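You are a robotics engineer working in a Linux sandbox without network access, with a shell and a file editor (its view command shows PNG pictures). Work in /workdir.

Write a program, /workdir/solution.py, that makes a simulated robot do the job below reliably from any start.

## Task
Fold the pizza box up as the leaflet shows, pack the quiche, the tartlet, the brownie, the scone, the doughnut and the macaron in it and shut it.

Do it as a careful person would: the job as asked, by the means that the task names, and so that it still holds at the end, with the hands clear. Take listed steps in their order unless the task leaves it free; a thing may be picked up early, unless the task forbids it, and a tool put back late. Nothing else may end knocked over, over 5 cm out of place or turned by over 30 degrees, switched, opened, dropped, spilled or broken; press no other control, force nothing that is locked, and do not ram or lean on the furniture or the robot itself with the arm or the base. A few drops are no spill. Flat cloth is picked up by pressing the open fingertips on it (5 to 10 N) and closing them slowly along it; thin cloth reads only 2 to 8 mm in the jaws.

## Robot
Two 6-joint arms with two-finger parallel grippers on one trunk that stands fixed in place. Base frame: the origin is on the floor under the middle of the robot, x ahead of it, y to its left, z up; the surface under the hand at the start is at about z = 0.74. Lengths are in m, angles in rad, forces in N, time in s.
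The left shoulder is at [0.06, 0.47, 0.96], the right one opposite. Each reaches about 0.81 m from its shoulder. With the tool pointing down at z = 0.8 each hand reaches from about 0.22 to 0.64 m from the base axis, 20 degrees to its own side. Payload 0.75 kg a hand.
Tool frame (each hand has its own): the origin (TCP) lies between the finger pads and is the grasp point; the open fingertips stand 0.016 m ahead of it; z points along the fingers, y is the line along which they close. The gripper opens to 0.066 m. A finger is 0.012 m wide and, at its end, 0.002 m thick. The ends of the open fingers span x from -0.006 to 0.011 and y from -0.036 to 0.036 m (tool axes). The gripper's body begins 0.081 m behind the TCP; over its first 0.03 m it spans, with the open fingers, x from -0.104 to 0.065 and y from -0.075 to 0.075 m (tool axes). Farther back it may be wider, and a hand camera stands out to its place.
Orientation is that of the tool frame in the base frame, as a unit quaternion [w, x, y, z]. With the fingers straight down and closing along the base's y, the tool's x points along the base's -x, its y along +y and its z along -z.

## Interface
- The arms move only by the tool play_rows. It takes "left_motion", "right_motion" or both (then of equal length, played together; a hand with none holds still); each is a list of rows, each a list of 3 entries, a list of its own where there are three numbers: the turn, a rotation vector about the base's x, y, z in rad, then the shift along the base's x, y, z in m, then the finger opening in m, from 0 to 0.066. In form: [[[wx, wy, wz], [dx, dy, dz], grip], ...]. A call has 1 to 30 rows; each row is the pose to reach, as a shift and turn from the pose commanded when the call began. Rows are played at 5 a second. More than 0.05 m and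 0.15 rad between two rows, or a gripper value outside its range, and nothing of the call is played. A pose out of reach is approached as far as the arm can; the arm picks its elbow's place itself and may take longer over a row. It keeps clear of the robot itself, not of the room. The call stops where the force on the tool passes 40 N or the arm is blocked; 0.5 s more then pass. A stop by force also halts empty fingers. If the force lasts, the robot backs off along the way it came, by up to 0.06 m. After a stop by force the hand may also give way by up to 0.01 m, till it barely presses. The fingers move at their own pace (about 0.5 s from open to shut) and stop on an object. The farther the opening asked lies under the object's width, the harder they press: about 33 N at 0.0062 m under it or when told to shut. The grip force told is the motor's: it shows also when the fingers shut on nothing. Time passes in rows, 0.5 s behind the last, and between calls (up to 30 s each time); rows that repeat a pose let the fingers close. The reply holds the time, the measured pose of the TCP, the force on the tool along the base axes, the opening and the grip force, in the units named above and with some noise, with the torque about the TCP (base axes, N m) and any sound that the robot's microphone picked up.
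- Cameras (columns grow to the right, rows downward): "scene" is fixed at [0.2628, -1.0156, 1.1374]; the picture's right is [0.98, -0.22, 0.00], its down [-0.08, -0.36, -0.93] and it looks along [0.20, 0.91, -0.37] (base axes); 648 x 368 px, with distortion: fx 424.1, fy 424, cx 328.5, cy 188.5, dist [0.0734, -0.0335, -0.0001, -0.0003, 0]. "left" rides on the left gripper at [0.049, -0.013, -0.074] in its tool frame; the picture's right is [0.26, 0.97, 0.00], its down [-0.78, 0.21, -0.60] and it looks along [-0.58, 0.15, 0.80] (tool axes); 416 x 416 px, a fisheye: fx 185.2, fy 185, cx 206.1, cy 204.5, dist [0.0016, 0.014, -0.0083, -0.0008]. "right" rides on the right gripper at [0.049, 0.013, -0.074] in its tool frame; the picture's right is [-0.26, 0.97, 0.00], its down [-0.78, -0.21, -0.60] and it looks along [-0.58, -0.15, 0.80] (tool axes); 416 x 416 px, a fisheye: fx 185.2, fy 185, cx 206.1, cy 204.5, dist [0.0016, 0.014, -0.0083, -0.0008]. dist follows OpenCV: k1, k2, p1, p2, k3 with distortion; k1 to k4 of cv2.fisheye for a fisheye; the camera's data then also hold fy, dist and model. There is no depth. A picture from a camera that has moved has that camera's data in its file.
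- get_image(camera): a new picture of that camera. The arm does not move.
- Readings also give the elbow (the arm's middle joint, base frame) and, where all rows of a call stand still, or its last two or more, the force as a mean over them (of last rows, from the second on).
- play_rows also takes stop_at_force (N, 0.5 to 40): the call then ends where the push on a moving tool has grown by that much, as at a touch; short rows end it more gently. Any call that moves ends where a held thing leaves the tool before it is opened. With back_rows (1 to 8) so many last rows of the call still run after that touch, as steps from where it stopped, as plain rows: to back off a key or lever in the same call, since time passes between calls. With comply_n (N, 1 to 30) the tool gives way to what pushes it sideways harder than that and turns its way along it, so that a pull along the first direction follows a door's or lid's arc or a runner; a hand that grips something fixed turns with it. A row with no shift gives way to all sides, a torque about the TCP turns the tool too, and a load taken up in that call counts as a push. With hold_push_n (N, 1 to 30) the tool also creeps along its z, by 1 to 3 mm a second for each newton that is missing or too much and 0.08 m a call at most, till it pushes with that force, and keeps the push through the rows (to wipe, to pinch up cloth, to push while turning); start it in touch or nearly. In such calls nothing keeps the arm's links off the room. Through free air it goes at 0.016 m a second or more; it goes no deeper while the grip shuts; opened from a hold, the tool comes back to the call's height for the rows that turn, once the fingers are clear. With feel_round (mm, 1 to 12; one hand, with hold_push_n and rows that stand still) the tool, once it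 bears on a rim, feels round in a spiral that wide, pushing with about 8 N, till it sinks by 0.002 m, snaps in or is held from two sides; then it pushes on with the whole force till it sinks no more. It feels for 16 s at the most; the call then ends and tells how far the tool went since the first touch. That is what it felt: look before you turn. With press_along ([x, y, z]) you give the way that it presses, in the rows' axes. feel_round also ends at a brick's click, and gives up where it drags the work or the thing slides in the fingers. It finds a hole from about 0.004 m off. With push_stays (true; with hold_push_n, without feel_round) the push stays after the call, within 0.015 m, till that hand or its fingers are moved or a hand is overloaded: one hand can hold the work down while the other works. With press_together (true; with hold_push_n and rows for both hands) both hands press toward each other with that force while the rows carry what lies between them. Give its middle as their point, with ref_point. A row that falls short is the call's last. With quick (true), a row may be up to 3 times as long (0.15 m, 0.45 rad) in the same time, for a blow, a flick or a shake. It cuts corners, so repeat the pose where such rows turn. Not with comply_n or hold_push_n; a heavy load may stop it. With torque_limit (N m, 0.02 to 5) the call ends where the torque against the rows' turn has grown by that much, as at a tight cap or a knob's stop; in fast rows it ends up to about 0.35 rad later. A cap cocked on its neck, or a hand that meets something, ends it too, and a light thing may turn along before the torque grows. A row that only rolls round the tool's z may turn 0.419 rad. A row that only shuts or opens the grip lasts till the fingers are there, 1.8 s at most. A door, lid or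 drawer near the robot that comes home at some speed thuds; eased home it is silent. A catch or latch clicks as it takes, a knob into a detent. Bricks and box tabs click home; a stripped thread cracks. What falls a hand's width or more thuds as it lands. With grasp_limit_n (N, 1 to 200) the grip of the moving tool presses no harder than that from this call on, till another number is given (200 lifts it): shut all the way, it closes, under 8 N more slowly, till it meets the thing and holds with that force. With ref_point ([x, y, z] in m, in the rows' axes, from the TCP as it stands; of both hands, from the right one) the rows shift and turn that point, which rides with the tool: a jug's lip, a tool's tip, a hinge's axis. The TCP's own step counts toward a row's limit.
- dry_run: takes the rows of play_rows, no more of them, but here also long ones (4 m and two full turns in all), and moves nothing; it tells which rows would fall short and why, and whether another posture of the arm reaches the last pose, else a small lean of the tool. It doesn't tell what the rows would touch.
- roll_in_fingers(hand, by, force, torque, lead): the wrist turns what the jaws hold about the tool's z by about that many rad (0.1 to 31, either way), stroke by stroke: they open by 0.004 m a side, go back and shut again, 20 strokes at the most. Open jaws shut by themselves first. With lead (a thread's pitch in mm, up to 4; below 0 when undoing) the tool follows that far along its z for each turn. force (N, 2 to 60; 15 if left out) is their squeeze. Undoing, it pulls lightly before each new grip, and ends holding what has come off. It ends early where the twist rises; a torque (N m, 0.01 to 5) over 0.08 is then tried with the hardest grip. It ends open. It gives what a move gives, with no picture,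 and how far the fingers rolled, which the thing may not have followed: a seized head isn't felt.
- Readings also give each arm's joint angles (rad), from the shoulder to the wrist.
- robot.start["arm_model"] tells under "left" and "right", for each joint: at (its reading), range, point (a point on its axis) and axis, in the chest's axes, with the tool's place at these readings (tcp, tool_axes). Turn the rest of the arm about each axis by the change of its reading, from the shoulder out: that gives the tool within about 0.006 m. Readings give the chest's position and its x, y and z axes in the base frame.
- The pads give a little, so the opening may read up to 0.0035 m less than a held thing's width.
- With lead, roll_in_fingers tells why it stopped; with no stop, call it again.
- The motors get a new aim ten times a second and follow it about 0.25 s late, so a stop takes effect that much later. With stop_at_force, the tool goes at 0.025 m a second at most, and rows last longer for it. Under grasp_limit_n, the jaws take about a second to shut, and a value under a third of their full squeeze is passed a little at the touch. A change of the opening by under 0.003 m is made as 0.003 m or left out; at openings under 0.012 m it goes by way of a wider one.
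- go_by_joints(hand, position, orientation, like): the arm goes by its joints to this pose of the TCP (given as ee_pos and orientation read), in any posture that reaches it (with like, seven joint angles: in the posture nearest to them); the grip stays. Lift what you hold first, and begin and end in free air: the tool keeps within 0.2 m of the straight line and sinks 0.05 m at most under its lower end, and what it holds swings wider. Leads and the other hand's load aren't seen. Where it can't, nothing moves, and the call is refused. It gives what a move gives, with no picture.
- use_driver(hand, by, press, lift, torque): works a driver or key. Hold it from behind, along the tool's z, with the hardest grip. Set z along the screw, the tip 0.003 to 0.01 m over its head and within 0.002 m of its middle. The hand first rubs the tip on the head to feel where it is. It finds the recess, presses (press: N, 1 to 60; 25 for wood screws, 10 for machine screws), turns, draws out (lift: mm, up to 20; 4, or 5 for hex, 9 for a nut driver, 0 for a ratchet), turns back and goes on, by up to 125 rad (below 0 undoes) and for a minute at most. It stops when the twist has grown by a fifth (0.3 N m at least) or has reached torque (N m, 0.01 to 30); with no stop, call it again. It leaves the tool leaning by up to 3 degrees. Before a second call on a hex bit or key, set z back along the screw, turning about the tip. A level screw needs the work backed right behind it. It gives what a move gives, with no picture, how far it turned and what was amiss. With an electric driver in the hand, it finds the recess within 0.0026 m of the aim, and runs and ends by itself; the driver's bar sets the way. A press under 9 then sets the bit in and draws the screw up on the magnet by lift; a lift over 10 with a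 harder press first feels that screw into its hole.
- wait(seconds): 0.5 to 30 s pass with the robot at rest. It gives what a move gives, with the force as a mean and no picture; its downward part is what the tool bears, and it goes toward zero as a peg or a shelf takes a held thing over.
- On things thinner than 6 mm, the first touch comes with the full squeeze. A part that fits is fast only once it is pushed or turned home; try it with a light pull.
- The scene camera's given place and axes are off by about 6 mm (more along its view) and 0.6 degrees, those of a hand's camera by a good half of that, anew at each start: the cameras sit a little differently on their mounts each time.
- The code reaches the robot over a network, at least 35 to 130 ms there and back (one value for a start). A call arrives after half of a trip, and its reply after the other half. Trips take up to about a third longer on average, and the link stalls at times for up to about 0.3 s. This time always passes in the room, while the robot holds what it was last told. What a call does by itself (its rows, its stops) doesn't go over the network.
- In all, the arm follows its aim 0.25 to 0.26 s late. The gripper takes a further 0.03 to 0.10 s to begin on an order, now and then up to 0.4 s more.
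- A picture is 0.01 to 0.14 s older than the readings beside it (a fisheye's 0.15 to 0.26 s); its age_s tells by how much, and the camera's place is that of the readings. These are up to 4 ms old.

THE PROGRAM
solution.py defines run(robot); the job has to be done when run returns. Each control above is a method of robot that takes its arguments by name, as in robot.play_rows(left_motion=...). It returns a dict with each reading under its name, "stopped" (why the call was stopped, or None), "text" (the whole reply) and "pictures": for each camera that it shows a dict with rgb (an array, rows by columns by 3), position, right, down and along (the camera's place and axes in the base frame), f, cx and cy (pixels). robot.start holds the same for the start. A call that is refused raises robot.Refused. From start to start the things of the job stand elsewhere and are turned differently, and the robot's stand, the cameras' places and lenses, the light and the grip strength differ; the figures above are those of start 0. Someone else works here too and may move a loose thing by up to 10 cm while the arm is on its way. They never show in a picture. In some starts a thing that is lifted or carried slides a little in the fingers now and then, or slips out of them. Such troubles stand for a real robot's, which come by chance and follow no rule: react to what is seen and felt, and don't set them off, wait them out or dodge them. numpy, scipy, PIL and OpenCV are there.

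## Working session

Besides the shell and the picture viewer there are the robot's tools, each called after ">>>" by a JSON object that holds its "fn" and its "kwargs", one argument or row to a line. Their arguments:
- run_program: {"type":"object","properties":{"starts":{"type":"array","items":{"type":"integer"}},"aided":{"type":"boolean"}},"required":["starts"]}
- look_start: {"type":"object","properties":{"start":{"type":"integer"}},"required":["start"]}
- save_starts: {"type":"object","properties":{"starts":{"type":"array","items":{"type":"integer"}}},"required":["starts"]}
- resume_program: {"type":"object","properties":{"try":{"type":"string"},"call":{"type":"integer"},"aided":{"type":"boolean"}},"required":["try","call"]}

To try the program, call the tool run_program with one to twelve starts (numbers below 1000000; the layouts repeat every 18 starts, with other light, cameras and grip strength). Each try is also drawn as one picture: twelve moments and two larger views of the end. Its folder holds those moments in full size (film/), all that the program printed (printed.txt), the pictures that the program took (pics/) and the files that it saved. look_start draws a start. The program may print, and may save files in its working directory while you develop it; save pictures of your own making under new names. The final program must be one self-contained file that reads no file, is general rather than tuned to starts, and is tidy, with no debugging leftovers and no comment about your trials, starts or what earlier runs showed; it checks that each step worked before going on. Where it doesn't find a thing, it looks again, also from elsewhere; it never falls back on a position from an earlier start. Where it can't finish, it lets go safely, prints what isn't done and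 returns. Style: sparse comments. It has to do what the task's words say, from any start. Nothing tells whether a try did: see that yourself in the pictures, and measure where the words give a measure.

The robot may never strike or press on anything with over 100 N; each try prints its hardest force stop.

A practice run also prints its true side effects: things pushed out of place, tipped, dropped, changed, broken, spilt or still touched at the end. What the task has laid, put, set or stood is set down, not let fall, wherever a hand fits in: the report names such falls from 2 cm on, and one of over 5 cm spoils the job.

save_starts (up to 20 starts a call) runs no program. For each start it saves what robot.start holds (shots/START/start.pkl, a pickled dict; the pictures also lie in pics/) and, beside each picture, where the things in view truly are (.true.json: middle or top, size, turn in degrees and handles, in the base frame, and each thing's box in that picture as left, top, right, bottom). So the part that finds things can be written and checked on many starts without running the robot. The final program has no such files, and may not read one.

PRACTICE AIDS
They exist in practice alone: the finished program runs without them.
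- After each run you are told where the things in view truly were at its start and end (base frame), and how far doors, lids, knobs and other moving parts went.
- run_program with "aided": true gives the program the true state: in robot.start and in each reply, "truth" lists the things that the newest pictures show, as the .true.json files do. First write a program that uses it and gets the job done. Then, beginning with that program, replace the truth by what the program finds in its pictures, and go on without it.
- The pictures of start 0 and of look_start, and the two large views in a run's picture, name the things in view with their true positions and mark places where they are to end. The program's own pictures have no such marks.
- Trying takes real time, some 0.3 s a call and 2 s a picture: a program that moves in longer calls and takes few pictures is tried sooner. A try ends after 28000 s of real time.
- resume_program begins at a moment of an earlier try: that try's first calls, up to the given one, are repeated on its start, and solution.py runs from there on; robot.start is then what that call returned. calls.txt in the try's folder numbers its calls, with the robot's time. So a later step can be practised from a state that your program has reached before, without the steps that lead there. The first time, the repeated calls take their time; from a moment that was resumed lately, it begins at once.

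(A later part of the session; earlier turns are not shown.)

>>> {"fn": "run_program", "kwargs": {
  "starts": [100,101,102,103,104,105,106,107,108,109]
}}

```text
start 100: the program ran to its end; ended at 1573 s after 939 calls; force stops 2, the hardest at 45 N; side effects: none; picture: runs/125_start100/film.png
truly, at the start (base frame, m): pizza box middle [0.389, -0.093, 0.741], turned 155.0 degrees; quiche middle [0.563, 0.382, 0.759], turned -174.0 degrees; pizza box inside top [0.388, -0.095, 0.743], turned 155.0 degrees; tartlet middle [0.481, 0.373, 0.759], turned -174.0 degrees; brownie middle [0.571, 0.3, 0.76], turned -174.0 degrees; scone middle [0.489, 0.292, 0.763], turned -174.0 degrees; doughnut middle [0.58, 0.219, 0.761], turned -174.0 degrees; macaron middle [0.498, 0.21, 0.761], turned -174.0 degrees; pizza box right side middle [0.278, -0.042, 0.741], turned to 0.0 degrees (shut 90.0, open 0.0); pizza box right front ear middle [0.332, 0.074, 0.741], turned to -0.0 degrees (shut 90.0, open 0.0); pizza box front wall middle [0.442, 0.022, 0.741], turned to -0.0 degrees (shut 90.0, open 0.0); pizza box right back ear middle [0.225, -0.157, 0.741], turned to 0.0 degrees (shut 90.0, open 0.0); pizza box wall top middle [0.454, 0.048, 0.741], turned to -0.0 degrees (shut 90.0, open 0.0); pastry board middle [0.53, 0.296, 0.745], turned -174.0 degrees; pizza box inner wall middle [0.466, 0.073, 0.741], turned to 0.0 degrees (shut 90.0, open 0.0); pizza box back wall middle [0.335, -0.208, 0.741], turned to -0.0 degrees (shut 90.0, open 0.0)
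truly, at the end (base frame, m): pizza box middle [0.372, -0.031, 0.741], turned -178.0 degrees; quiche middle [0.363, -0.053, 0.752], turned 135.0 degrees; pizza box inside top [0.372, -0.033, 0.743], turned -178.0 degrees; tartlet middle [0.309, -0.051, 0.752], turned 154.0 degrees; brownie middle [0.371, 0.002, 0.753], turned 59.0 degrees; scone middle [0.314, -0.003, 0.756], turned 72.0 degrees; doughnut middle [0.421, 0.037, 0.754], turned 84.0 degrees; macaron middle [0.337, 0.037, 0.754], turned 89.0 degrees; pizza box lid flap middle [0.379, -0.21, 0.977], turned to 58.9 degrees (shut 90.0, open 0.0); pizza box right lid wing middle [0.28, -0.183, 0.878], turned to 74.9 degrees (shut 90.0, open 0.0); pizza box lid middle [0.378, -0.196, 0.869], turned to 28.6 degrees (shut 90.0, open 0.0); pizza box left lid wing middle [0.469, -0.175, 0.878], turned to 91.9 degrees (shut 90.0, open 0.0); pizza box right back ear middle [0.307, -0.133, 0.767], turned to 87.5 degrees (shut 90.0, open 0.0); pizza box back wall middle [0.376, -0.151, 0.759], turned to 44.5 degrees (shut 90.0, open 0.0); pizza box left back ear middle [0.444, -0.128, 0.767], turned to 87.8 degrees (shut 90.0, open 0.0); pizza box wall top middle [0.368, 0.067, 0.792], turned to 87.1 degrees (shut 90.0, open 0.0)
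truly, parts that move: pizza box right side turns from 90 (shut) to 0 (open) degrees: 0 at the start, 0 to 138.2 on the way, 89 at the end; pizza box right front ear turns from 90 (shut) to 0 (open) degrees: -0 at the start, -7.6 to 170.6 on the way, 89.6 at the end; pizza box front wall turns from 90 (shut) to 0 (open) degrees: -0 at the start, -0.1 to 90.8 on the way, 89.4 at the end; pizza box right back ear turns from 90 (shut) to 0 (open) degrees: 0 at the start, -7.6 to 170.4 on the way, 87.5 at the end; pizza box wall top turns from 90 (shut) to 0 (open) degrees: -0 at the start, -0.2 to 98 on the way, 87.1 at the end; pizza box inner wall turns from 90 (shut) to 0 (open) degrees: 0 at the start, 0 to 110.5 on the way, 92.1 at the end; pizza box back wall turns from 90 (shut) to 0 (open) degrees: -0 at the start, -0.8 to 90.7 on the way, 44.5 at the end; pizza box left side turns from 90 (shut) to 0 (open) degrees: 0 at the start, 0 to 139.7 on the way, 89.1 at the end
shutting the lid: stopped in row 6 (left hand): the force on the tool passed its limit at 45 N (the readings are from after the stop); the commanded pose is now the measured one
shutting the lid: the back wall is not made out
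shutting the lid: the lid is stuck
shutting the lid: the lid is stuck
shutting the lid: the lid is stuck
Not done: shutting the lid

start 101: the program ran to its end; ended at 1303 s after 787 calls; force stops 1, the hardest at 42 N; side effects: none; picture: runs/125_start101/film.png
truly, at the start (base frame, m): pizza box middle [0.386, -0.155, 0.741], turned 179.0 degrees; quiche middle [0.513, 0.327, 0.759], turned -131.0 degrees; pizza box inside top [0.386, -0.157, 0.743], turned 179.0 degrees; tartlet middle [0.459, 0.266, 0.759], turned -131.0 degrees; brownie middle [0.575, 0.273, 0.76], turned -131.0 degrees; scone middle [0.521, 0.212, 0.763], turned -131.0 degrees; doughnut middle [0.636, 0.219, 0.761], turned -131.0 degrees; macaron middle [0.582, 0.158, 0.761], turned -131.0 degrees; pizza box front wall middle [0.388, -0.028, 0.741], turned to -0.0 degrees (shut 90.0, open 0.0); pizza box wall top middle [0.388, 0.0, 0.741], turned to -0.0 degrees (shut 90.0, open 0.0); pizza box inner wall middle [0.389, 0.028, 0.741], turned to 0.0 degrees (shut 90.0, open 0.0); pizza box right front ear middle [0.266, -0.025, 0.741], turned to -0.0 degrees (shut 90.0, open 0.0); pizza box right side middle [0.264, -0.153, 0.741], turned to 0.0 degrees (shut 90.0, open 0.0); pizza box left front ear middle [0.509, -0.029, 0.741], turned to -0.0 degrees (shut 90.0, open 0.0); pizza box left side middle [0.507, -0.157, 0.741], turned to 0.0 degrees (shut 90.0, open 0.0); pastry board middle [0.548, 0.243, 0.745], turned -131.0 degrees
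truly, at the end (base frame, m): pizza box inside top [0.363, -0.05, 0.743], turned 178.0 degrees; pizza box back wall middle [0.361, -0.151, 0.767], turned to 87.6 degrees (shut 90.0, open 0.0); pizza box lid middle [0.363, -0.056, 0.788], turned to 94.4 degrees (shut 90.0, open 0.0); pizza box right lid wing middle [0.271, -0.05, 0.768], turned to 88.9 degrees (shut 90.0, open 0.0); pizza box wall top middle [0.366, 0.05, 0.792], turned to 89.1 degrees (shut 90.0, open 0.0); pizza box right front ear middle [0.299, 0.052, 0.767], turned to 89.6 degrees (shut 90.0, open 0.0); pizza box right side middle [0.267, -0.046, 0.767], turned to 89.6 degrees (shut 90.0, open 0.0); pizza box front wall middle [0.366, 0.053, 0.767], turned to 89.4 degrees (shut 90.0, open 0.0); pizza box inner wall middle [0.366, 0.046, 0.767], turned to 90.1 degrees (shut 90.0, open 0.0); pastry board middle [0.548, 0.243, 0.745], turned -131.0 degrees; pizza box lid flap middle [0.366, 0.042, 0.764], turned to 85.4 degrees (shut 90.0, open 0.0); pizza box left side middle [0.46, -0.051, 0.767], turned to 89.6 degrees (shut 90.0, open 0.0)
truly, parts that move: pizza box front wall turns from 90 (shut) to 0 (open) degrees: -0 at the start, -1 to 91.3 on the way, 89.4 at the end; pizza box wall top turns from 90 (shut) to 0 (open) degrees: -0 at the start, -0.3 to 96.7 on the way, 89.1 at the end; pizza box inner wall turns from 90 (shut) to 0 (open) degrees: 0 at the start, 0 to 110.3 on the way, 90.1 at the end; pizza box right front ear turns from 90 (shut) to 0 (open) degrees: -0 at the start, -9.8 to 172 on the way, 89.6 at the end; pizza box right side turns from 90 (shut) to 0 (open) degrees: 0 at the start, 0 to 139.3 on the way, 89.6 at the end; pizza box left front ear turns from 90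 (shut) to 0 (open) degrees: -0 at the start, -9.3 to 172 on the way, 89.6 at the end; pizza box left side turns from 90 (shut) to 0 (open) degrees: 0 at the start, 0 to 139.1 on the way, 89.6 at the end; pizza box back wall turns from 90 (shut) to 0 (open) degrees: -0 at the start, -3.5 to 90.5 on the way, 87.6 at the end
folding the back ear-: row 2 (row 2: the arm would meet the robot's body; short by 0.006 m and 0.0 rad)
folding the back ear-: row 2 (row 2: the arm would meet the robot's body; short by 0.017 m and 0.0 rad)
folding the back ear-: row 2 (row 2: the arm would meet the robot's body; short by 0.006 m and 0.0 rad)
folding the back ear-: row 2 (row 2: the arm would meet the robot's body; short by 0.004 m and 0.0 rad)
folding the wing-: stopped in row 3 (right hand): the force on the tool passed its limit at 42 N (the readings are from after the stop); the commanded pose is now the measured one
The box is folded, packed and shut.

start 102: the program ran to its end; ended at 1232 s after 725 calls; force stops 0; side effects: none; picture: runs/125_start102/film.png
truly, at the start (base frame, m): pizza box middle [0.498, -0.194, 0.741], turned -169.0 degrees; quiche middle [0.39, 0.165, 0.759], turned -34.0 degrees; pizza box inside top [0.499, -0.196, 0.743], turned -169.0 degrees; tartlet middle [0.459, 0.119, 0.759], turned -34.0 degrees; brownie middle [0.436, 0.233, 0.76], turned -34.0 degrees; scone middle [0.504, 0.188, 0.763], turned -34.0 degrees; doughnut middle [0.481, 0.301, 0.761], turned -34.0 degrees; macaron middle [0.549, 0.256, 0.761], turned -34.0 degrees; pizza box right front ear middle [0.354, -0.093, 0.741], turned to -0.0 degrees (shut 90.0, open 0.0); pastry board middle [0.47, 0.21, 0.745], turned -34.0 degrees; pizza box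 wall top middle [0.467, -0.042, 0.741], turned to -0.0 degrees (shut 90.0, open 0.0); pizza box inner wall middle [0.462, -0.015, 0.741], turned to 0.0 degrees (shut 90.0, open 0.0); pizza box front wall middle [0.473, -0.07, 0.741], turned to -0.0 degrees (shut 90.0, open 0.0); pizza box right side middle [0.379, -0.218, 0.741], turned to 0.0 degrees (shut 90.0, open 0.0); pizza box left front ear middle [0.592, -0.045, 0.741], turned to -0.0 degrees (shut 90.0, open 0.0); pizza box right back ear middle [0.404, -0.342, 0.741], turned to 0.0 degrees (shut 90.0, open 0.0)
truly, at the end (base frame, m): pizza box inside top [0.369, -0.053, 0.743], turned 179.0 degrees; pizza box back wall middle [0.367, -0.154, 0.767], turned to 87.6 degrees (shut 90.0, open 0.0); pastry board middle [0.47, 0.21, 0.745], turned -34.0 degrees; pizza box lid middle [0.369, -0.059, 0.788], turned to 94.3 degrees (shut 90.0, open 0.0); pizza box right lid wing middle [0.278, -0.055, 0.768], turned to 93.1 degrees (shut 90.0, open 0.0); pizza box right side middle [0.272, -0.05, 0.767], turned to 89.6 degrees (shut 90.0, open 0.0); pizza box wall top middle [0.37, 0.047, 0.791], turned to 90.8 degrees (shut 90.0, open 0.0); pizza box front wall middle [0.37, 0.05, 0.767], turned to 89.4 degrees (shut 90.0, open 0.0); pizza box inner wall middle [0.37, 0.043, 0.767], turned to 88.4 degrees (shut 90.0, open 0.0); pizza box lid flap middle [0.37, 0.039, 0.764], turned to 85.4 degrees (shut 90.0, open 0.0); pizza box left side middle [0.465, -0.053, 0.767], turned to 89.6 degrees (shut 90.0, open 0.0)
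truly, parts that move: pizza box right front ear turns from 90 (shut) to 0 (open) degrees: -0 at the start, -6.6 to 166.1 on the way, 89.6 at the end; pizza box wall top turns from 90 (shut) to 0 (open) degrees: -0 at the start, -0.3 to 98.5 on the way, 90.8 at the end; pizza box inner wall turns from 90 (shut) to 0 (open) degrees: 0 at the start, 0 to 109.9 on the way, 88.4 at the end; pizza box front wall turns from 90 (shut) to 0 (open) degrees: -0 at the start, -0 to 91.1 on the way, 89.4 at the end; pizza box right side turns from 90 (shut) to 0 (open) degrees: 0 at the start, 0 to 137.8 on the way, 89.6 at the end; pizza box left front ear turns from 90 (shut) to 0 (open) degrees: -0 at the start, -6.5 to 172 on the way, 89.6 at the end; pizza box right back ear turns from 90 (shut) to 0 (open) degrees: 0 at the start, -6.6 to 172 on the way, 89.4 at the end; pizza box back wall turns from 90 (shut) to 0 (open) degrees: -0 at the start, -1.8 to 90.5 on the way, 87.6 at the end
The box is folded, packed and shut.

start 103: the program ran to its end; ended at 1143 s after 714 calls; force stops 1, the hardest at 40 N; side effects: none; picture: runs/125_start103/film.png
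truly, at the start (base frame, m): pizza box middle [0.407, -0.22, 0.741], turned -172.0 degrees; quiche middle [0.401, 0.252, 0.759], turned -91.0 degrees; pizza box inside top [0.407, -0.222, 0.743], turned -172.0 degrees; tartlet middle [0.399, 0.17, 0.759], turned -91.0 degrees; brownie middle [0.483, 0.249, 0.76], turned -91.0 degrees; scone middle [0.481, 0.167, 0.763], turned -91.0 degrees; doughnut middle [0.565, 0.247, 0.761], turned -91.0 degrees; macaron middle [0.563, 0.165, 0.761], turned -91.0 degrees; pizza box front wall middle [0.389, -0.094, 0.741], turned to -0.0 degrees (shut 90.0, open 0.0); pizza box wall top middle [0.386, -0.066, 0.741], turned to -0.0 degrees (shut 90.0, open 0.0); pizza box inner wall middle [0.382, -0.039, 0.741], turned to 0.0 degrees (shut 90.0, open 0.0); pizza box right front ear middle [0.269, -0.111, 0.741], turned to -0.0 degrees (shut 90.0, open 0.0); pastry board middle [0.482, 0.208, 0.745], turned -91.0 degrees; pizza box right side middle [0.287, -0.237, 0.741], turned to 0.0 degrees (shut 90.0, open 0.0); pizza box left front ear middle [0.51, -0.077, 0.741], turned to -0.0 degrees (shut 90.0, open 0.0); pizza box left side middle [0.528, -0.203, 0.741], turned to 0.0 degrees (shut 90.0, open 0.0)
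truly, at the end (base frame, m): pizza box middle [0.362, -0.041, 0.741], turned -179.0 degrees; pizza box inside top [0.362, -0.043, 0.743], turned -179.0 degrees; pizza box back wall middle [0.363, -0.144, 0.767], turned to 87.6 degrees (shut 90.0, open 0.0); pastry board middle [0.482, 0.209, 0.745], turned -91.0 degrees; pizza box wall top middle [0.361, 0.057, 0.792], turned to 88.8 degrees (shut 90.0, open 0.0); pizza box lid middle [0.362, -0.048, 0.788], turned to 94.3 degrees (shut 90.0, open 0.0); pizza box right lid wing middle [0.271, -0.047, 0.768], turned to 92.9 degrees (shut 90.0, open 0.0); pizza box right side middle [0.265, -0.043, 0.767], turned to 89.6 degrees (shut 90.0, open 0.0); pizza box front wall middle [0.36, 0.06, 0.767], turned to 89.4 degrees (shut 90.0, open 0.0); pizza box inner wall middle [0.361, 0.053, 0.767], turned to 90.4 degrees (shut 90.0, open 0.0); pizza box left side middle [0.459, -0.04, 0.767], turned to 89.6 degrees (shut 90.0, open 0.0)
truly, parts that move: pizza box front wall turns from 90 (shut) to 0 (open) degrees: -0 at the start, -0.1 to 91.2 on the way, 89.4 at the end; pizza box wall top turns from 90 (shut) to 0 (open) degrees: -0 at the start, -0.3 to 97.3 on the way, 88.8 at the end; pizza box inner wall turns from 90 (shut) to 0 (open) degrees: 0 at the start, 0 to 110.1 on the way, 90.4 at the end; pizza box right front ear turns from 90 (shut) to 0 (open) degrees: -0 at the start, -3.9 to 172 on the way, 89.6 at the end; pizza box right side turns from 90 (shut) to 0 (open) degrees: 0 at the start, 0 to 138.2 on the way, 89.6 at the end; pizza box left front ear turns from 90 (shut) to 0 (open) degrees: -0 at the start, -7.2 to 172 on the way, 89.6 at the end; pizza box left side turns from 90 (shut) to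 0 (open) degrees: 0 at the start, 0 to 138.1 on the way, 89.6 at the end; pizza box right back ear turns from 90 (shut) to 0 (open) degrees: 0 at the start, -3.8 to 172 on the way, 89.5 at the end
folding the side+: stopped in row 5 (right hand): the force on the tool passed its limit at 40 N (the readings are from after the stop); the commanded pose is now the measured one
folding the front ear-: row 15 (row 15: the arm would meet the other arm; short by 0.006 m and 0.0 rad)
The box is folded, packed and shut.

start 104: the program ran to its end; ended at 1434 s after 923 calls; force stops 2, the hardest at 46 N; side effects: none; picture: runs/125_start104/film.png
truly, at the start (base frame, m): pizza box middle [0.448, -0.256, 0.741], turned 166.0 degrees; quiche middle [0.541, 0.11, 0.759], turned 98.0 degrees; pizza box inside top [0.448, -0.258, 0.743], turned 166.0 degrees; tartlet middle [0.529, 0.192, 0.759], turned 98.0 degrees; brownie middle [0.459, 0.099, 0.76], turned 98.0 degrees; scone middle [0.448, 0.18, 0.763], turned 98.0 degrees; doughnut middle [0.378, 0.087, 0.761], turned 98.0 degrees; macaron middle [0.367, 0.168, 0.761], turned 98.0 degrees; pizza box right front ear middle [0.36, -0.103, 0.741], turned to -0.0 degrees (shut 90.0, open 0.0); pastry board middle [0.454, 0.139, 0.745], turned 98.0 degrees; pizza box right side middle [0.33, -0.227, 0.741], turned to 0.0 degrees (shut 90.0, open 0.0); pizza box front wall middle [0.478, -0.133, 0.741], turned to -0.0 degrees (shut 90.0, open 0.0); pizza box wall top middle [0.485, -0.106, 0.741], turned to -0.0 degrees (shut 90.0, open 0.0); pizza box inner wall middle [0.492, -0.078, 0.741], turned to 0.0 degrees (shut 90.0, open 0.0); pizza box right back ear middle [0.3, -0.35, 0.741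], turned to 0.0 degrees (shut 90.0, open 0.0); pizza box left front ear middle [0.596, -0.161, 0.741], turned to -0.0 degrees (shut 90.0, open 0.0)
truly, at the end (base frame, m): pizza box middle [0.413, -0.207, 0.742], turned 171.0 degrees; quiche middle [0.542, 0.119, 0.759], turned 91.0 degrees; pizza box inside top [0.412, -0.209, 0.743], turned 171.0 degrees; tartlet middle [0.541, 0.201, 0.759], turned 91.0 degrees; brownie middle [0.46, 0.118, 0.76], turned 91.0 degrees; scone middle [0.459, 0.2, 0.763], turned 91.0 degrees; doughnut middle [0.378, 0.117, 0.761], turned 91.0 degrees; macaron middle [0.377, 0.198, 0.761], turned 91.0 degrees; pizza box right back ear middle [0.295, -0.317, 0.766], turned to -0.9 degrees (shut 90.0, open 0.0); pizza box right side middle [0.314, -0.192, 0.766], turned to 82.7 degrees (shut 90.0, open 0.0); pizza box right lid wing middle [0.265, -0.44, 0.742], turned to 0.2 degrees (shut 90.0, open 0.0); pizza box back wall middle [0.394, -0.333, 0.742], turned to -0.0 degrees (shut 90.0, open 0.0); pizza box lid middle [0.376, -0.453, 0.741], turned to 0.0 degrees (shut 90.0, open 0.0); pizza box left back ear middle [0.469, -0.317, 0.77], turned to 87.0 degrees (shut 90.0, open 0.0); pizza box left side middle [0.512, -0.222, 0.766], turned to 82.1 degrees (shut 90.0, open 0.0); pizza box right front ear middle [0.333, -0.066, 0.766], turned to -1.0 degrees (shut 90.0, open 0.0)
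truly, parts that move: pizza box right front ear turns from 90 (shut) to 0 (open) degrees: -0 at the start, -15.1 to 11.1 on the way, -1 at the end; pizza box right side turns from 90 (shut) to 0 (open) degrees: 0 at the start, 0 to 140.6 on the way, 82.7 at the end; pizza box front wall turns from 90 (shut) to 0 (open) degrees: -0 at the start, -1.4 to 0.7 on the way, 0.1 at the end; pizza box wall top turns from 90 (shut) to 0 (open) degrees: -0 at the start, -0.2 to 0.5 on the way, 0 at the end; pizza box inner wall turns from 90 (shut) to 0 (open) degrees: 0 at the start, 0 to 0.7 on the way, 0 at the end; pizza box right back ear turns from 90 (shut) to 0 (open) degrees: 0 at the start, -8.2 to 7.9 on the way, -0.9 at the end; pizza box left front ear turns from 90 (shut) to 0 (open) degrees: -0 at the start, -7.7 to 172 on the way, 90.4 at the end; pizza box back wall turns from 90 (shut) to 0 (open) degrees: -0 at the start, -2.2 to 0.2 on the way, -0 at the end
folding the front ear-: the box is not seen
folding the front ear-: row 12 (row 12: the arm would meet the other arm; short by 0.005 m and 0.0 rad)
folding the front ear-: the ear is in the way
folding the front ear-: stopped in row 3 (right hand): the force on the tool passed its limit at 42 N (the readings are from after the stop); the commanded pose is now the measured one
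folding the front ear-: the box is not seen
folding the front ear-: the box is not seen
folding the front ear-: the box is not seen
folding the front ear-: the box is not seen
folding the front ear-: the box is not seen
locking the front wall: out of reach
locking the front wall: the front wall is not made out
locking the front wall: the front wall is not made out
locking the front wall: stopped in row 3 (right hand): the force on the tool passed its limit at 46 N (the readings are from after the stop); the commanded pose is now the measured one
Not done: locking the front wall, folding the flap, folding the wing-, folding the wing+, folding the back wall, packing the quiche, packing the tartlet, packing the brownie, packing the scone, packing the doughnut, packing the macaron, shutting the lid

start 105: the program ran to its end; ended at 1254 s after 766 calls; force stops 0; side effects: none; picture: runs/125_start105/film.png
truly, at the start (base frame, m): pizza box middle [0.385, -0.156, 0.741], turned -178.0 degrees; quiche middle [0.52, 0.246, 0.759], turned 143.0 degrees; pizza box inside top [0.385, -0.158, 0.743], turned -178.0 degrees; tartlet middle [0.454, 0.294, 0.759], turned 143.0 degrees; brownie middle [0.471, 0.18, 0.76], turned 143.0 degrees; scone middle [0.405, 0.229, 0.763], turned 143.0 degrees; doughnut middle [0.422, 0.114, 0.761], turned 143.0 degrees; macaron middle [0.356, 0.163, 0.761], turned 143.0 degrees; pastry board middle [0.438, 0.204, 0.745], turned 143.0 degrees; pizza box front wall middle [0.381, -0.03, 0.741], turned to -0.0 degrees (shut 90.0, open 0.0); pizza box wall top middle [0.38, -0.001, 0.741], turned to -0.0 degrees (shut 90.0, open 0.0); pizza box inner wall middle [0.379, 0.027, 0.741], turned to 0.0 degrees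 (shut 90.0, open 0.0); pizza box right front ear middle [0.26, -0.033, 0.741], turned to -0.0 degrees (shut 90.0, open 0.0); pizza box right side middle [0.263, -0.16, 0.741], turned to 0.0 degrees (shut 90.0, open 0.0); pizza box left front ear middle [0.503, -0.026, 0.741], turned to -0.0 degrees (shut 90.0, open 0.0); pizza box left side middle [0.506, -0.153, 0.741], turned to 0.0 degrees (shut 90.0, open 0.0)
truly, at the end (base frame, m): pizza box middle [0.37, -0.054, 0.741], turned -180.0 degrees; pizza box inside top [0.37, -0.056, 0.743], turned -180.0 degrees; pizza box back wall middle [0.37, -0.157, 0.767], turned to 87.6 degrees (shut 90.0, open 0.0); pastry board middle [0.438, 0.204, 0.745], turned 144.0 degrees; pizza box lid middle [0.37, -0.062, 0.788], turned to 94.4 degrees (shut 90.0, open 0.0); pizza box right lid wing middle [0.278, -0.059, 0.768], turned to 91.7 degrees (shut 90.0, open 0.0); pizza box right side middle [0.273, -0.055, 0.767], turned to 89.6 degrees (shut 90.0, open 0.0); pizza box wall top middle [0.37, 0.044, 0.792], turned to 88.3 degrees (shut 90.0, open 0.0); pizza box front wall middle [0.37, 0.047, 0.767], turned to 89.4 degrees (shut 90.0, open 0.0); pizza box inner wall middle [0.37, 0.04, 0.767], turned to 90.9 degrees (shut 90.0, open 0.0); pizza box left side middle [0.466, -0.054, 0.767], turned to 89.6 degrees (shut 90.0, open 0.0)
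truly, parts that move: pizza box front wall turns from 90 (shut) to 0 (open) degrees: -0 at the start, -0.1 to 90.9 on the way, 89.4 at the end; pizza box wall top turns from 90 (shut) to 0 (open) degrees: -0 at the start, -0.3 to 93.5 on the way, 88.3 at the end; pizza box inner wall turns from 90 (shut) to 0 (open) degrees: 0 at the start, 0 to 109.4 on the way, 90.9 at the end; pizza box right front ear turns from 90 (shut) to 0 (open) degrees: -0 at the start, -10.4 to 170.3 on the way, 89.6 at the end; pizza box right side turns from 90 (shut) to 0 (open) degrees: 0 at the start, 0 to 139.6 on the way, 89.6 at the end; pizza box left front ear turns from 90 (shut) to 0 (open) degrees: -0 at the start, -9.2 to 172 on the way, 89.6 at the end; pizza box left side turns from 90 (shut) to 0 (open) degrees: 0 at the start, 0 to 139 on the way, 89.6 at the end; pizza box back wall turns from 90 (shut) to 0 (open) degrees: -0 at the start, -1 to 90.5 on the way, 87.6 at the end
The box is folded, packed and shut.

start 106: the program ran to its end; ended at 1210 s after 759 calls; force stops 0; side effects: none; picture: runs/125_start106/film.png
truly, at the start (base frame, m): pizza box middle [0.301, -0.146, 0.741], turned 173.0 degrees; quiche middle [0.577, 0.133, 0.759], turned 32.0 degrees; pizza box inside top [0.301, -0.148, 0.743], turned 173.0 degrees; tartlet middle [0.646, 0.177, 0.759], turned 32.0 degrees; brownie middle [0.533, 0.202, 0.76], turned 32.0 degrees; scone middle [0.603, 0.246, 0.763], turned 32.0 degrees; doughnut middle [0.489, 0.272, 0.761], turned 32.0 degrees; macaron middle [0.559, 0.316, 0.761], turned 32.0 degrees; pizza box front wall middle [0.317, -0.02, 0.741], turned to -0.0 degrees (shut 90.0, open 0.0); pizza box inner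 wall middle [0.324, 0.036, 0.741], turned to 0.0 degrees (shut 90.0, open 0.0); pizza box wall top middle [0.321, 0.008, 0.741], turned to -0.0 degrees (shut 90.0, open 0.0); pizza box right front ear middle [0.197, -0.004, 0.741], turned to -0.0 degrees (shut 90.0, open 0.0); pastry board middle [0.568, 0.224, 0.745], turned 32.0 degrees; pizza box right side middle [0.18, -0.131, 0.741], turned to 0.0 degrees (shut 90.0, open 0.0); pizza box left front ear middle [0.438, -0.035, 0.741], turned to -0.0 degrees (shut 90.0, open 0.0); pizza box left side middle [0.422, -0.162, 0.741], turned to 0.0 degrees (shut 90.0, open 0.0)
truly, at the end (base frame, m): pizza box middle [0.363, -0.046, 0.741], turned 179.0 degrees; pizza box inside top [0.363, -0.047, 0.743], turned 179.0 degrees; pizza box right back ear middle [0.292, -0.142, 0.767], turned to 89.4 degrees (shut 90.0, open 0.0); pizza box back wall middle [0.36, -0.148, 0.767], turned to 87.6 degrees (shut 90.0, open 0.0); pizza box wall top middle [0.365, 0.053, 0.792], turned to 88.8 degrees (shut 90.0, open 0.0); pizza box right front ear middle [0.298, 0.054, 0.767], turned to 89.6 degrees (shut 90.0, open 0.0); pizza box lid middle [0.363, -0.053, 0.788], turned to 94.4 degrees (shut 90.0, open 0.0); pizza box right lid wing middle [0.271, -0.048, 0.768], turned to 91.6 degrees (shut 90.0, open 0.0); pizza box front wall middle [0.365, 0.056, 0.767], turned to 89.4 degrees (shut 90.0, open 0.0); pizza box right side middle [0.266, -0.043, 0.767], turned to 89.6 degrees (shut 90.0, open 0.0); pizza box inner wall middle [0.365, 0.049, 0.767], turned to 90.4 degrees (shut 90.0, open 0.0); pastry board middle [0.568, 0.224, 0.745], turned 32.0 degrees; pizza box left side middle [0.459, -0.048, 0.767], turned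 to 89.6 degrees (shut 90.0, open 0.0)
truly, parts that move: pizza box front wall turns from 90 (shut) to 0 (open) degrees: -0 at the start, -0 to 91 on the way, 89.4 at the end; pizza box inner wall turns from 90 (shut) to 0 (open) degrees: 0 at the start, 0 to 109.6 on the way, 90.4 at the end; pizza box wall top turns from 90 (shut) to 0 (open) degrees: -0 at the start, -0.3 to 97.3 on the way, 88.8 at the end; pizza box right front ear turns from 90 (shut) to 0 (open) degrees: -0 at the start, -9.9 to 172 on the way, 89.6 at the end; pizza box right side turns from 90 (shut) to 0 (open) degrees: 0 at the start, 0 to 139.4 on the way, 89.6 at the end; pizza box left front ear turns from 90 (shut) to 0 (open) degrees: -0 at the start, -6.7 to 172 on the way, 89.6 at the end; pizza box left side turns from 90 (shut) to 0 (open) degrees: 0 at the start, 0 to 137.8 on the way, 89.6 at the end; pizza box back wall turns from 90 (shut) to 0 (open) degrees: -0 at the start, -1.8 to 90.5 on the way, 87.6 at the end
The box is folded, packed and shut.

start 107: the program ran to its end; ended at 1165 s after 732 calls; force stops 0; side effects: none; picture: runs/125_start107/film.png
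truly, at the start (base frame, m): pizza box middle [0.394, -0.216, 0.741], turned 166.0 degrees; quiche middle [0.491, 0.295, 0.759], turned -146.0 degrees; pizza box inside top [0.394, -0.217, 0.743], turned 166.0 degrees; tartlet middle [0.423, 0.249, 0.759], turned -146.0 degrees; brownie middle [0.537, 0.227, 0.76], turned -146.0 degrees; scone middle [0.468, 0.181, 0.763], turned -146.0 degrees; doughnut middle [0.582, 0.158, 0.761], turned -146.0 degrees; macaron middle [0.514, 0.113, 0.761], turned -146.0 degrees; pizza box right front ear middle [0.306, -0.063, 0.741], turned to -0.0 degrees (shut 90.0, open 0.0); pizza box right side middle [0.276, -0.187, 0.741], turned to 0.0 degrees (shut 90.0, open 0.0); pizza box front wall middle [0.424, -0.092, 0.741], turned to -0.0 degrees (shut 90.0, open 0.0); pizza box wall top middle [0.431, -0.065, 0.741], turned to -0.0 degrees (shut 90.0, open 0.0); pizza box inner wall middle [0.437, -0.038, 0.741], turned to 0.0 degrees (shut 90.0, open 0.0); pastry board middle [0.503, 0.204, 0.745], turned -146.0 degrees; pizza box right back ear middle [0.247, -0.31, 0.741], turned to 0.0 degrees (shut 90.0, open 0.0); pizza box left front ear middle [0.542, -0.12, 0.741], turned to -0.0 degrees (shut 90.0, open 0.0)
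truly, at the end (base frame, m): pizza box inside top [0.367, -0.049, 0.743], turned 179.0 degrees; pizza box back wall middle [0.364, -0.149, 0.767], turned to 87.6 degrees (shut 90.0, open 0.0); pizza box lid middle [0.367, -0.054, 0.788], turned to 94.3 degrees (shut 90.0, open 0.0); pastry board middle [0.503, 0.204, 0.745], turned -146.0 degrees; pizza box wall top middle [0.369, 0.052, 0.792], turned to 88.8 degrees (shut 90.0, open 0.0); pizza box right lid wing middle [0.274, -0.049, 0.768], turned to 87.9 degrees (shut 90.0, open 0.0); pizza box right side middle [0.27, -0.045, 0.767], turned to 89.6 degrees (shut 90.0, open 0.0); pizza box front wall middle [0.369, 0.055, 0.767], turned to 89.4 degrees (shut 90.0, open 0.0); pizza box inner wall middle [0.369, 0.048, 0.767], turned to 90.4 degrees (shut 90.0, open 0.0); pizza box left side middle [0.463, -0.049, 0.767], turned to 89.6 degrees (shut 90.0, open 0.0)
truly, parts that move: pizza box right front ear turns from 90 (shut) to 0 (open) degrees: -0 at the start, -5.7 to 172 on the way, 89.6 at the end; pizza box right side turns from 90 (shut) to 0 (open) degrees: 0 at the start, 0 to 137.4 on the way, 89.6 at the end; pizza box front wall turns from 90 (shut) to 0 (open) degrees: -0 at the start, -0 to 90.9 on the way, 89.4 at the end; pizza box wall top turns from 90 (shut) to 0 (open) degrees: -0 at the start, -0.2 to 97.6 on the way, 88.8 at the end; pizza box inner wall turns from 90 (shut) to 0 (open) degrees: 0 at the start, 0 to 111.6 on the way, 90.4 at the end; pizza box right back ear turns from 90 (shut) to 0 (open) degrees: 0 at the start, -5.7 to 172 on the way, 89.5 at the end; pizza box left front ear turns from 90 (shut) to 0 (open) degrees: -0 at the start, -6.4 to 172 on the way, 89.6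 at the end; pizza box back wall turns from 90 (shut) to 0 (open) degrees: -0 at the start, -2.1 to 90.5 on the way, 87.6 at the end
The box is folded, packed and shut.

start 108: the program ran to its end; ended at 1384 s after 831 calls; force stops 0; side effects: none; picture: runs/125_start108/film.png
truly, at the start (base frame, m): pizza box middle [0.435, -0.171, 0.741], turned 179.0 degrees; quiche middle [0.557, 0.168, 0.759], turned -24.0 degrees; pizza box inside top [0.435, -0.173, 0.743], turned 179.0 degrees; tartlet middle [0.632, 0.135, 0.759], turned -24.0 degrees; brownie middle [0.59, 0.243, 0.76], turned -24.0 degrees; scone middle [0.665, 0.21, 0.763], turned -24.0 degrees; doughnut middle [0.622, 0.318, 0.761], turned -24.0 degrees; macaron middle [0.697, 0.286, 0.761], turned -24.0 degrees; pizza box right front ear middle [0.316, -0.042, 0.741], turned to -0.0 degrees (shut 90.0, open 0.0); pizza box right side middle [0.313, -0.169, 0.741], turned to 0.0 degrees (shut 90.0, open 0.0); pizza box front wall middle [0.437, -0.045, 0.741], turned to -0.0 degrees (shut 90.0, open 0.0); pizza box wall top middle [0.438, -0.016, 0.741], turned to -0.0 degrees (shut 90.0, open 0.0); pizza box inner wall middle [0.438, 0.012, 0.741], turned to 0.0 degrees (shut 90.0, open 0.0); pastry board middle [0.627, 0.227, 0.745], turned -24.0 degrees; pizza box right back ear middle [0.311, -0.295, 0.741], turned to 0.0 degrees (shut 90.0, open 0.0); pizza box back wall middle [0.432, -0.298, 0.741], turned to -0.0 degrees (shut 90.0, open 0.0)
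truly, at the end (base frame, m): pizza box inside top [0.372, -0.048, 0.743], turned 179.0 degrees; pizza box back wall middle [0.37, -0.149, 0.767], turned to 87.6 degrees (shut 90.0, open 0.0); pizza box lid middle [0.372, -0.053, 0.788], turned to 94.4 degrees (shut 90.0, open 0.0); pizza box right lid wing middle [0.279, -0.049, 0.768], turned to 87.9 degrees (shut 90.0, open 0.0); pizza box wall top middle [0.374, 0.052, 0.791], turned to 90.8 degrees (shut 90.0, open 0.0); pizza box right side middle [0.275, -0.044, 0.767], turned to 89.6 degrees (shut 90.0, open 0.0); pizza box front wall middle [0.374, 0.055, 0.767], turned to 89.4 degrees (shut 90.0, open 0.0); pizza box inner wall middle [0.374, 0.048, 0.767], turned to 88.4 degrees (shut 90.0, open 0.0); pizza box lid flap middle [0.374, 0.044, 0.764], turned to 85.4 degrees (shut 90.0, open 0.0); pizza box left side middle [0.469, -0.049, 0.767], turned to 89.6 degrees (shut 90.0, open 0.0); pastry board middle [0.627, 0.227, 0.745], turned -24.0 degrees
truly, parts that move: pizza box right front ear turns from 90 (shut) to 0 (open) degrees: -0 at the start, -7.3 to 172 on the way, 89.6 at the end; pizza box right side turns from 90 (shut) to 0 (open) degrees: 0 at the start, 0 to 138.1 on the way, 89.6 at the end; pizza box front wall turns from 90 (shut) to 0 (open) degrees: -0 at the start, -0 to 91.2 on the way, 89.4 at the end; pizza box wall top turns from 90 (shut) to 0 (open) degrees: -0 at the start, -0.3 to 97.1 on the way, 90.8 at the end; pizza box inner wall turns from 90 (shut) to 0 (open) degrees: 0 at the start, 0 to 109.8 on the way, 88.4 at the end; pizza box right back ear turns from 90 (shut) to 0 (open) degrees: 0 at the start, -7.3 to 168.8 on the way, 89.5 at the end; pizza box back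 wall turns from 90 (shut) to 0 (open) degrees: -0 at the start, -2.3 to 90.5 on the way, 87.6 at the end; pizza box left front ear turns from 90 (shut) to 0 (open) degrees: -0 at the start, -3 to 172 on the way, 89.6 at the end
locking the front wall: the card does not give way
locking the front wall: the card does not give way
locking the front wall: the card does not give way
packing the brownie: it has moved
The box is folded, packed and shut.

start 109: the program ran to its end; ended at 1264 s after 792 calls; force stops 2, the hardest at 40 N; side effects: none; picture: runs/125_start109/film.png
truly, at the start (base frame, m): pizza box middle [0.509, -0.206, 0.741], turned -167.0 degrees; quiche middle [0.398, 0.144, 0.759], turned -12.0 degrees; pizza box inside top [0.51, -0.208, 0.743], turned -167.0 degrees; tartlet middle [0.478, 0.127, 0.759], turned -12.0 degrees; brownie middle [0.415, 0.224, 0.76], turned -12.0 degrees; scone middle [0.495, 0.207, 0.763], turned -12.0 degrees; doughnut middle [0.433, 0.305, 0.761], turned -12.0 degrees; macaron middle [0.513, 0.287, 0.761], turned -12.0 degrees; pizza box right front ear middle [0.362, -0.11, 0.741], turned to -0.0 degrees (shut 90.0, open 0.0); pastry board middle [0.455, 0.216, 0.745], turned -12.0 degrees; pizza box inner wall middle [0.468, -0.028, 0.741], turned to 0.0 degrees (shut 90.0, open 0.0); pizza box wall top middle [0.474, -0.055, 0.741], turned to -0.0 degrees (shut 90.0, open 0.0); pizza box right side middle [0.391, -0.234, 0.741], turned to 0.0 degrees (shut 90.0, open 0.0); pizza box front wall middle [0.48, -0.083, 0.741], turned to -0.0 degrees (shut 90.0, open 0.0); pizza box right back ear middle [0.42, -0.357, 0.741], turned to 0.0 degrees (shut 90.0, open 0.0); pizza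 box left front ear middle [0.599, -0.054, 0.741], turned to -0.0 degrees (shut 90.0, open 0.0)
truly, at the end (base frame, m): pizza box middle [0.366, -0.054, 0.741], turned 179.0 degrees; pizza box inside top [0.366, -0.056, 0.743], turned 179.0 degrees; pizza box back wall middle [0.364, -0.157, 0.767], turned to 88.2 degrees (shut 90.0, open 0.0); pastry board middle [0.456, 0.215, 0.745], turned -12.0 degrees; pizza box lid middle [0.366, -0.061, 0.788], turned to 93.8 degrees (shut 90.0, open 0.0); pizza box right lid wing middle [0.275, -0.056, 0.768], turned to 92.2 degrees (shut 90.0, open 0.0); pizza box right side middle [0.27, -0.052, 0.767], turned to 89.5 degrees (shut 90.0, open 0.0); pizza box wall top middle [0.368, 0.044, 0.792], turned to 88.5 degrees (shut 90.0, open 0.0); pizza box front wall middle [0.368, 0.048, 0.767], turned to 89.4 degrees (shut 90.0, open 0.0); pizza box inner wall middle [0.368, 0.041, 0.767], turned to 90.7 degrees (shut 90.0, open 0.0); pizza box left side middle [0.463, -0.056, 0.767], turned to 89.5 degrees (shut 90.0, open 0.0)
truly, parts that move: pizza box right front ear turns from 90 (shut) to 0 (open) degrees: -0 at the start, -7.5 to 172 on the way, 89.6 at the end; pizza box inner wall turns from 90 (shut) to 0 (open) degrees: 0 at the start, 0 to 111.2 on the way, 90.7 at the end; pizza box wall top turns from 90 (shut) to 0 (open) degrees: -0 at the start, -0.3 to 97.1 on the way, 88.5 at the end; pizza box right side turns from 90 (shut) to 0 (open) degrees: 0 at the start, 0 to 138.2 on the way, 89.5 at the end; pizza box front wall turns from 90 (shut) to 0 (open) degrees: -0 at the start, -0 to 91.2 on the way, 89.4 at the end; pizza box right back ear turns from 90 (shut) to 0 (open) degrees: 0 at the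 start, -7.4 to 172 on the way, 89.5 at the end; pizza box left front ear turns from 90 (shut) to 0 (open) degrees: -0 at the start, -6.5 to 172 on the way, 89.6 at the end; pizza box back wall turns from 90 (shut) to 0 (open) degrees: -0 at the start, -2 to 90.5 on the way, 88.2 at the end
folding the side-: stopped in row 2 (right hand): the force on the tool passed its limit at 40 N (the readings are from after the stop); the commanded pose is now the measured one
folding the flap: stopped in row 4 (right hand): the force on the tool passed its limit at 40 N (the readings are from after the stop); the commanded pose is now the measured one
The box is folded, packed and shut.
```

View /workdir/runs/125_start104/film.png

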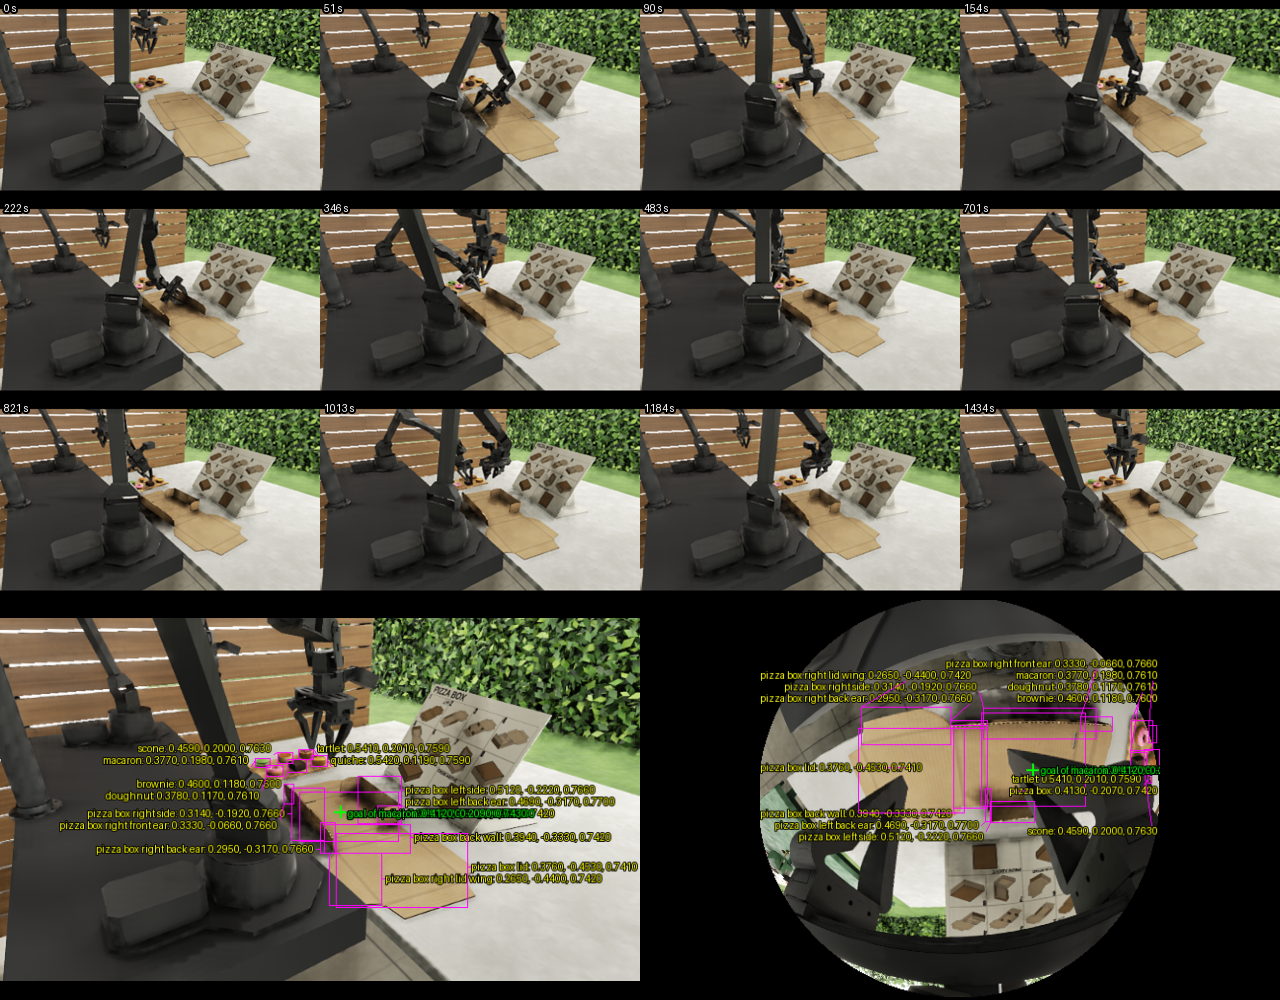

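```bash
cd /workdir; ls runs/125_start104 runs/125_start104/pics | head -30; ls runs/125_start104/pics | wc -l; head -c 1500 runs/125_start104/calls.txt; cat t44.py; cat src/devlog.py
```

```text
runs/125_start104:
calls.txt
film
film.png
pics
printed.txt
solution.py

runs/125_start104/pics:
000_left.json
000_left.png
000_right.json
000_right.png
000_scene.json
000_scene.png
006_right.json
006_right.png
013_right.json
013_right.png
016_right.json
016_right.png
022_right.json
022_right.png
026_right.json
026_right.png
042_right.json
042_right.png
048_left.json
048_left.png
054_right.json
290
1 5.3 s go_by_joints
2 6.1 s play_rows
3 8.5 s go_by_joints
4 9.8 s play_rows
5 9.8 s get_image
6 11.1 s play_rows
7 12.5 s play_rows
8 14.9 s play_rows
9 16.2 s play_rows
10 16.3 s get_image
11 17.9 s go_by_joints
12 18.8 s play_rows
13 18.9 s get_image
14 20.1 s play_rows
15 21.5 s play_rows
16 23.1 s play_rows
17 24.5 s play_rows
18 24.6 s get_image
19 27.8 s go_by_joints
20 29.1 s play_rows
21 29.1 s get_image
22 30.0 s play_rows
23 30.8 s play_rows
24 32.0 s play_rows
25 38.9 s play_rows
26 40.2 s play_rows
27 45.4 s play_rows
28 48.5 s play_rows
29 51.2 s play_rows
30 52.9 s play_rows
31 53.6 s play_rows
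32 58.0 s play_rows
33 58.1 s get_image
34 61.0 s go_by_joints
35 61.8 s play_rows
36 64.2 s go_by_joints
37 65.0 s play_rows
38 65.1 s get_image
39 67.8 s go_by_joints
40 68.7 s play_rows
41 71.5 s go_by_joints
42 72.4 s play_rows
43 72.5 s get_image
44 74.0 s play_rows
45 74.8 s play_rows
46 76.0 s play_rows
47 77.2 s play_rows
48 79.0 s play_rows
49 81.3 s play_rows
50 83.8 s play_rows
51 85.1 s play_rows
52 87.0 s play_rows
53 90.4 s play_rows
54 90.5 s get_image
55 93.9 s go_by_joints
56 95.2 s play_rows
57 95.3 s get_image
58 96.7 s play_rows
59 98.1 s play_rows
60 100.0 s play_rows
61 101.3 s play_rows
62 101.4 s get_image
63 104.6 s go_by_joints
64 105.9 s play_rows
65 106.0 s get_image
66 107.3 s play_rows
67 108.5 s play_rows
68 109.7 s play_rows
69 111.5 s play_rows
70 113.8 s play_rows
71 115.6 s play_rows
72 116.9 s play_rows
73 120.5 s wait
74 121.7 s playimport sys,glob,pickle,numpy as np
from PIL import Image
d=glob.glob(f'/workdir/runs/{sys.argv[1]}*')[0]
log=pickle.load(open(d+'/log.pkl','rb')); first=pickle.load(open(d+'/states.pkl','rb'))[0]
ims=[]
for k in map(int,sys.argv[2:]):
    n,kw,r,_=log[k-first]
    for c,p in r.get('pictures',{}).items():
        ims.append(Image.fromarray(np.array(p['rgb'],np.uint8)))
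W=Image.new('RGB',(sum(m.width for m in ims),max(m.height for m in ims)))
x=0
for m in ims: W.paste(m,(x,0)); x+=m.width
W.save('v/a.png'); print(len(ims))


import pickle as _pk, base64 as _b64, copy as _cp


class Logged:
    def __init__(self, robot):
        self.r, self.log, self.states, self.first = robot, [], {}, 0
        self.start, self.Refused = robot.start, robot.Refused
        self.log.append(('start', {}, robot.start, None))
        self.note, self.B = None, None

    def __getattr__(self, name):
        def call(**kw):
            if self.B is not None:
                self.states[self.count] = freeze(self.B)
            r = getattr(self.r, name)(**kw)
            self.log.append((name, kw, r, self.note))
            self.note = None
            return r
        return call

    @property
    def count(self):
        return self.first + len(self.log) - 1

    def save(self):
        if self.B is not None:
            self.states[self.count] = freeze(self.B)
        _pk.dump(self.log, open('log.pkl', 'wb'))
        _pk.dump((self.first, self.states), open('states.pkl', 'wb'))


def freeze(B):
    d = {k: v for k, v in vars(B).items() if k not in ('robot', 'world', 'arm')}
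    return _pk.dumps(dict(body=d, world={k: v for k, v in vars(B.world).items() if k != 'debug'},
                          arm={h: {k: v for k, v in vars(a).items() if k != 'world'} for h, a in B.arm.items()}))


def thaw(cls, robot, text):
    first, raw = _pk.loads(_b64.b64decode(text))
    s = _pk.loads(raw)
    B = cls.__new__(cls)
    s['body'].pop('packed', None)
    vars(B).update(s['body'])
    B.robot, B.world, B.arm = robot, World(), {}
    vars(B.world).update(s['world'])
    for h in HANDS:
        a = B.arm[h] = Arm.__new__(Arm)
        vars(a).update(s['arm'][h])
        a.world = B.world
        vars(a).setdefault('extra', np.zeros(6))
    robot.first = first
    vars(B).setdefault('fixtures', [])
    vars(B).setdefault('slack', 1.0)
    vars(B).setdefault('held', None)
    vars(B).setdefault('unsettled', None)
    vars(B).setdefault('placed', {})
    B.touch_ups = dict.fromkeys(HINGES, 0) | vars(B).get('touch_ups', {})
    vars(B).setdefault('catches', dict.fromkeys(HINGES, 0))
    if B.arm['right'].grip > 0: B.held = None
    return B
```

```bash
cd /workdir && cp solution.py sol_125.py && ./mk.py main >/dev/null; echo built
```

```text
built
```

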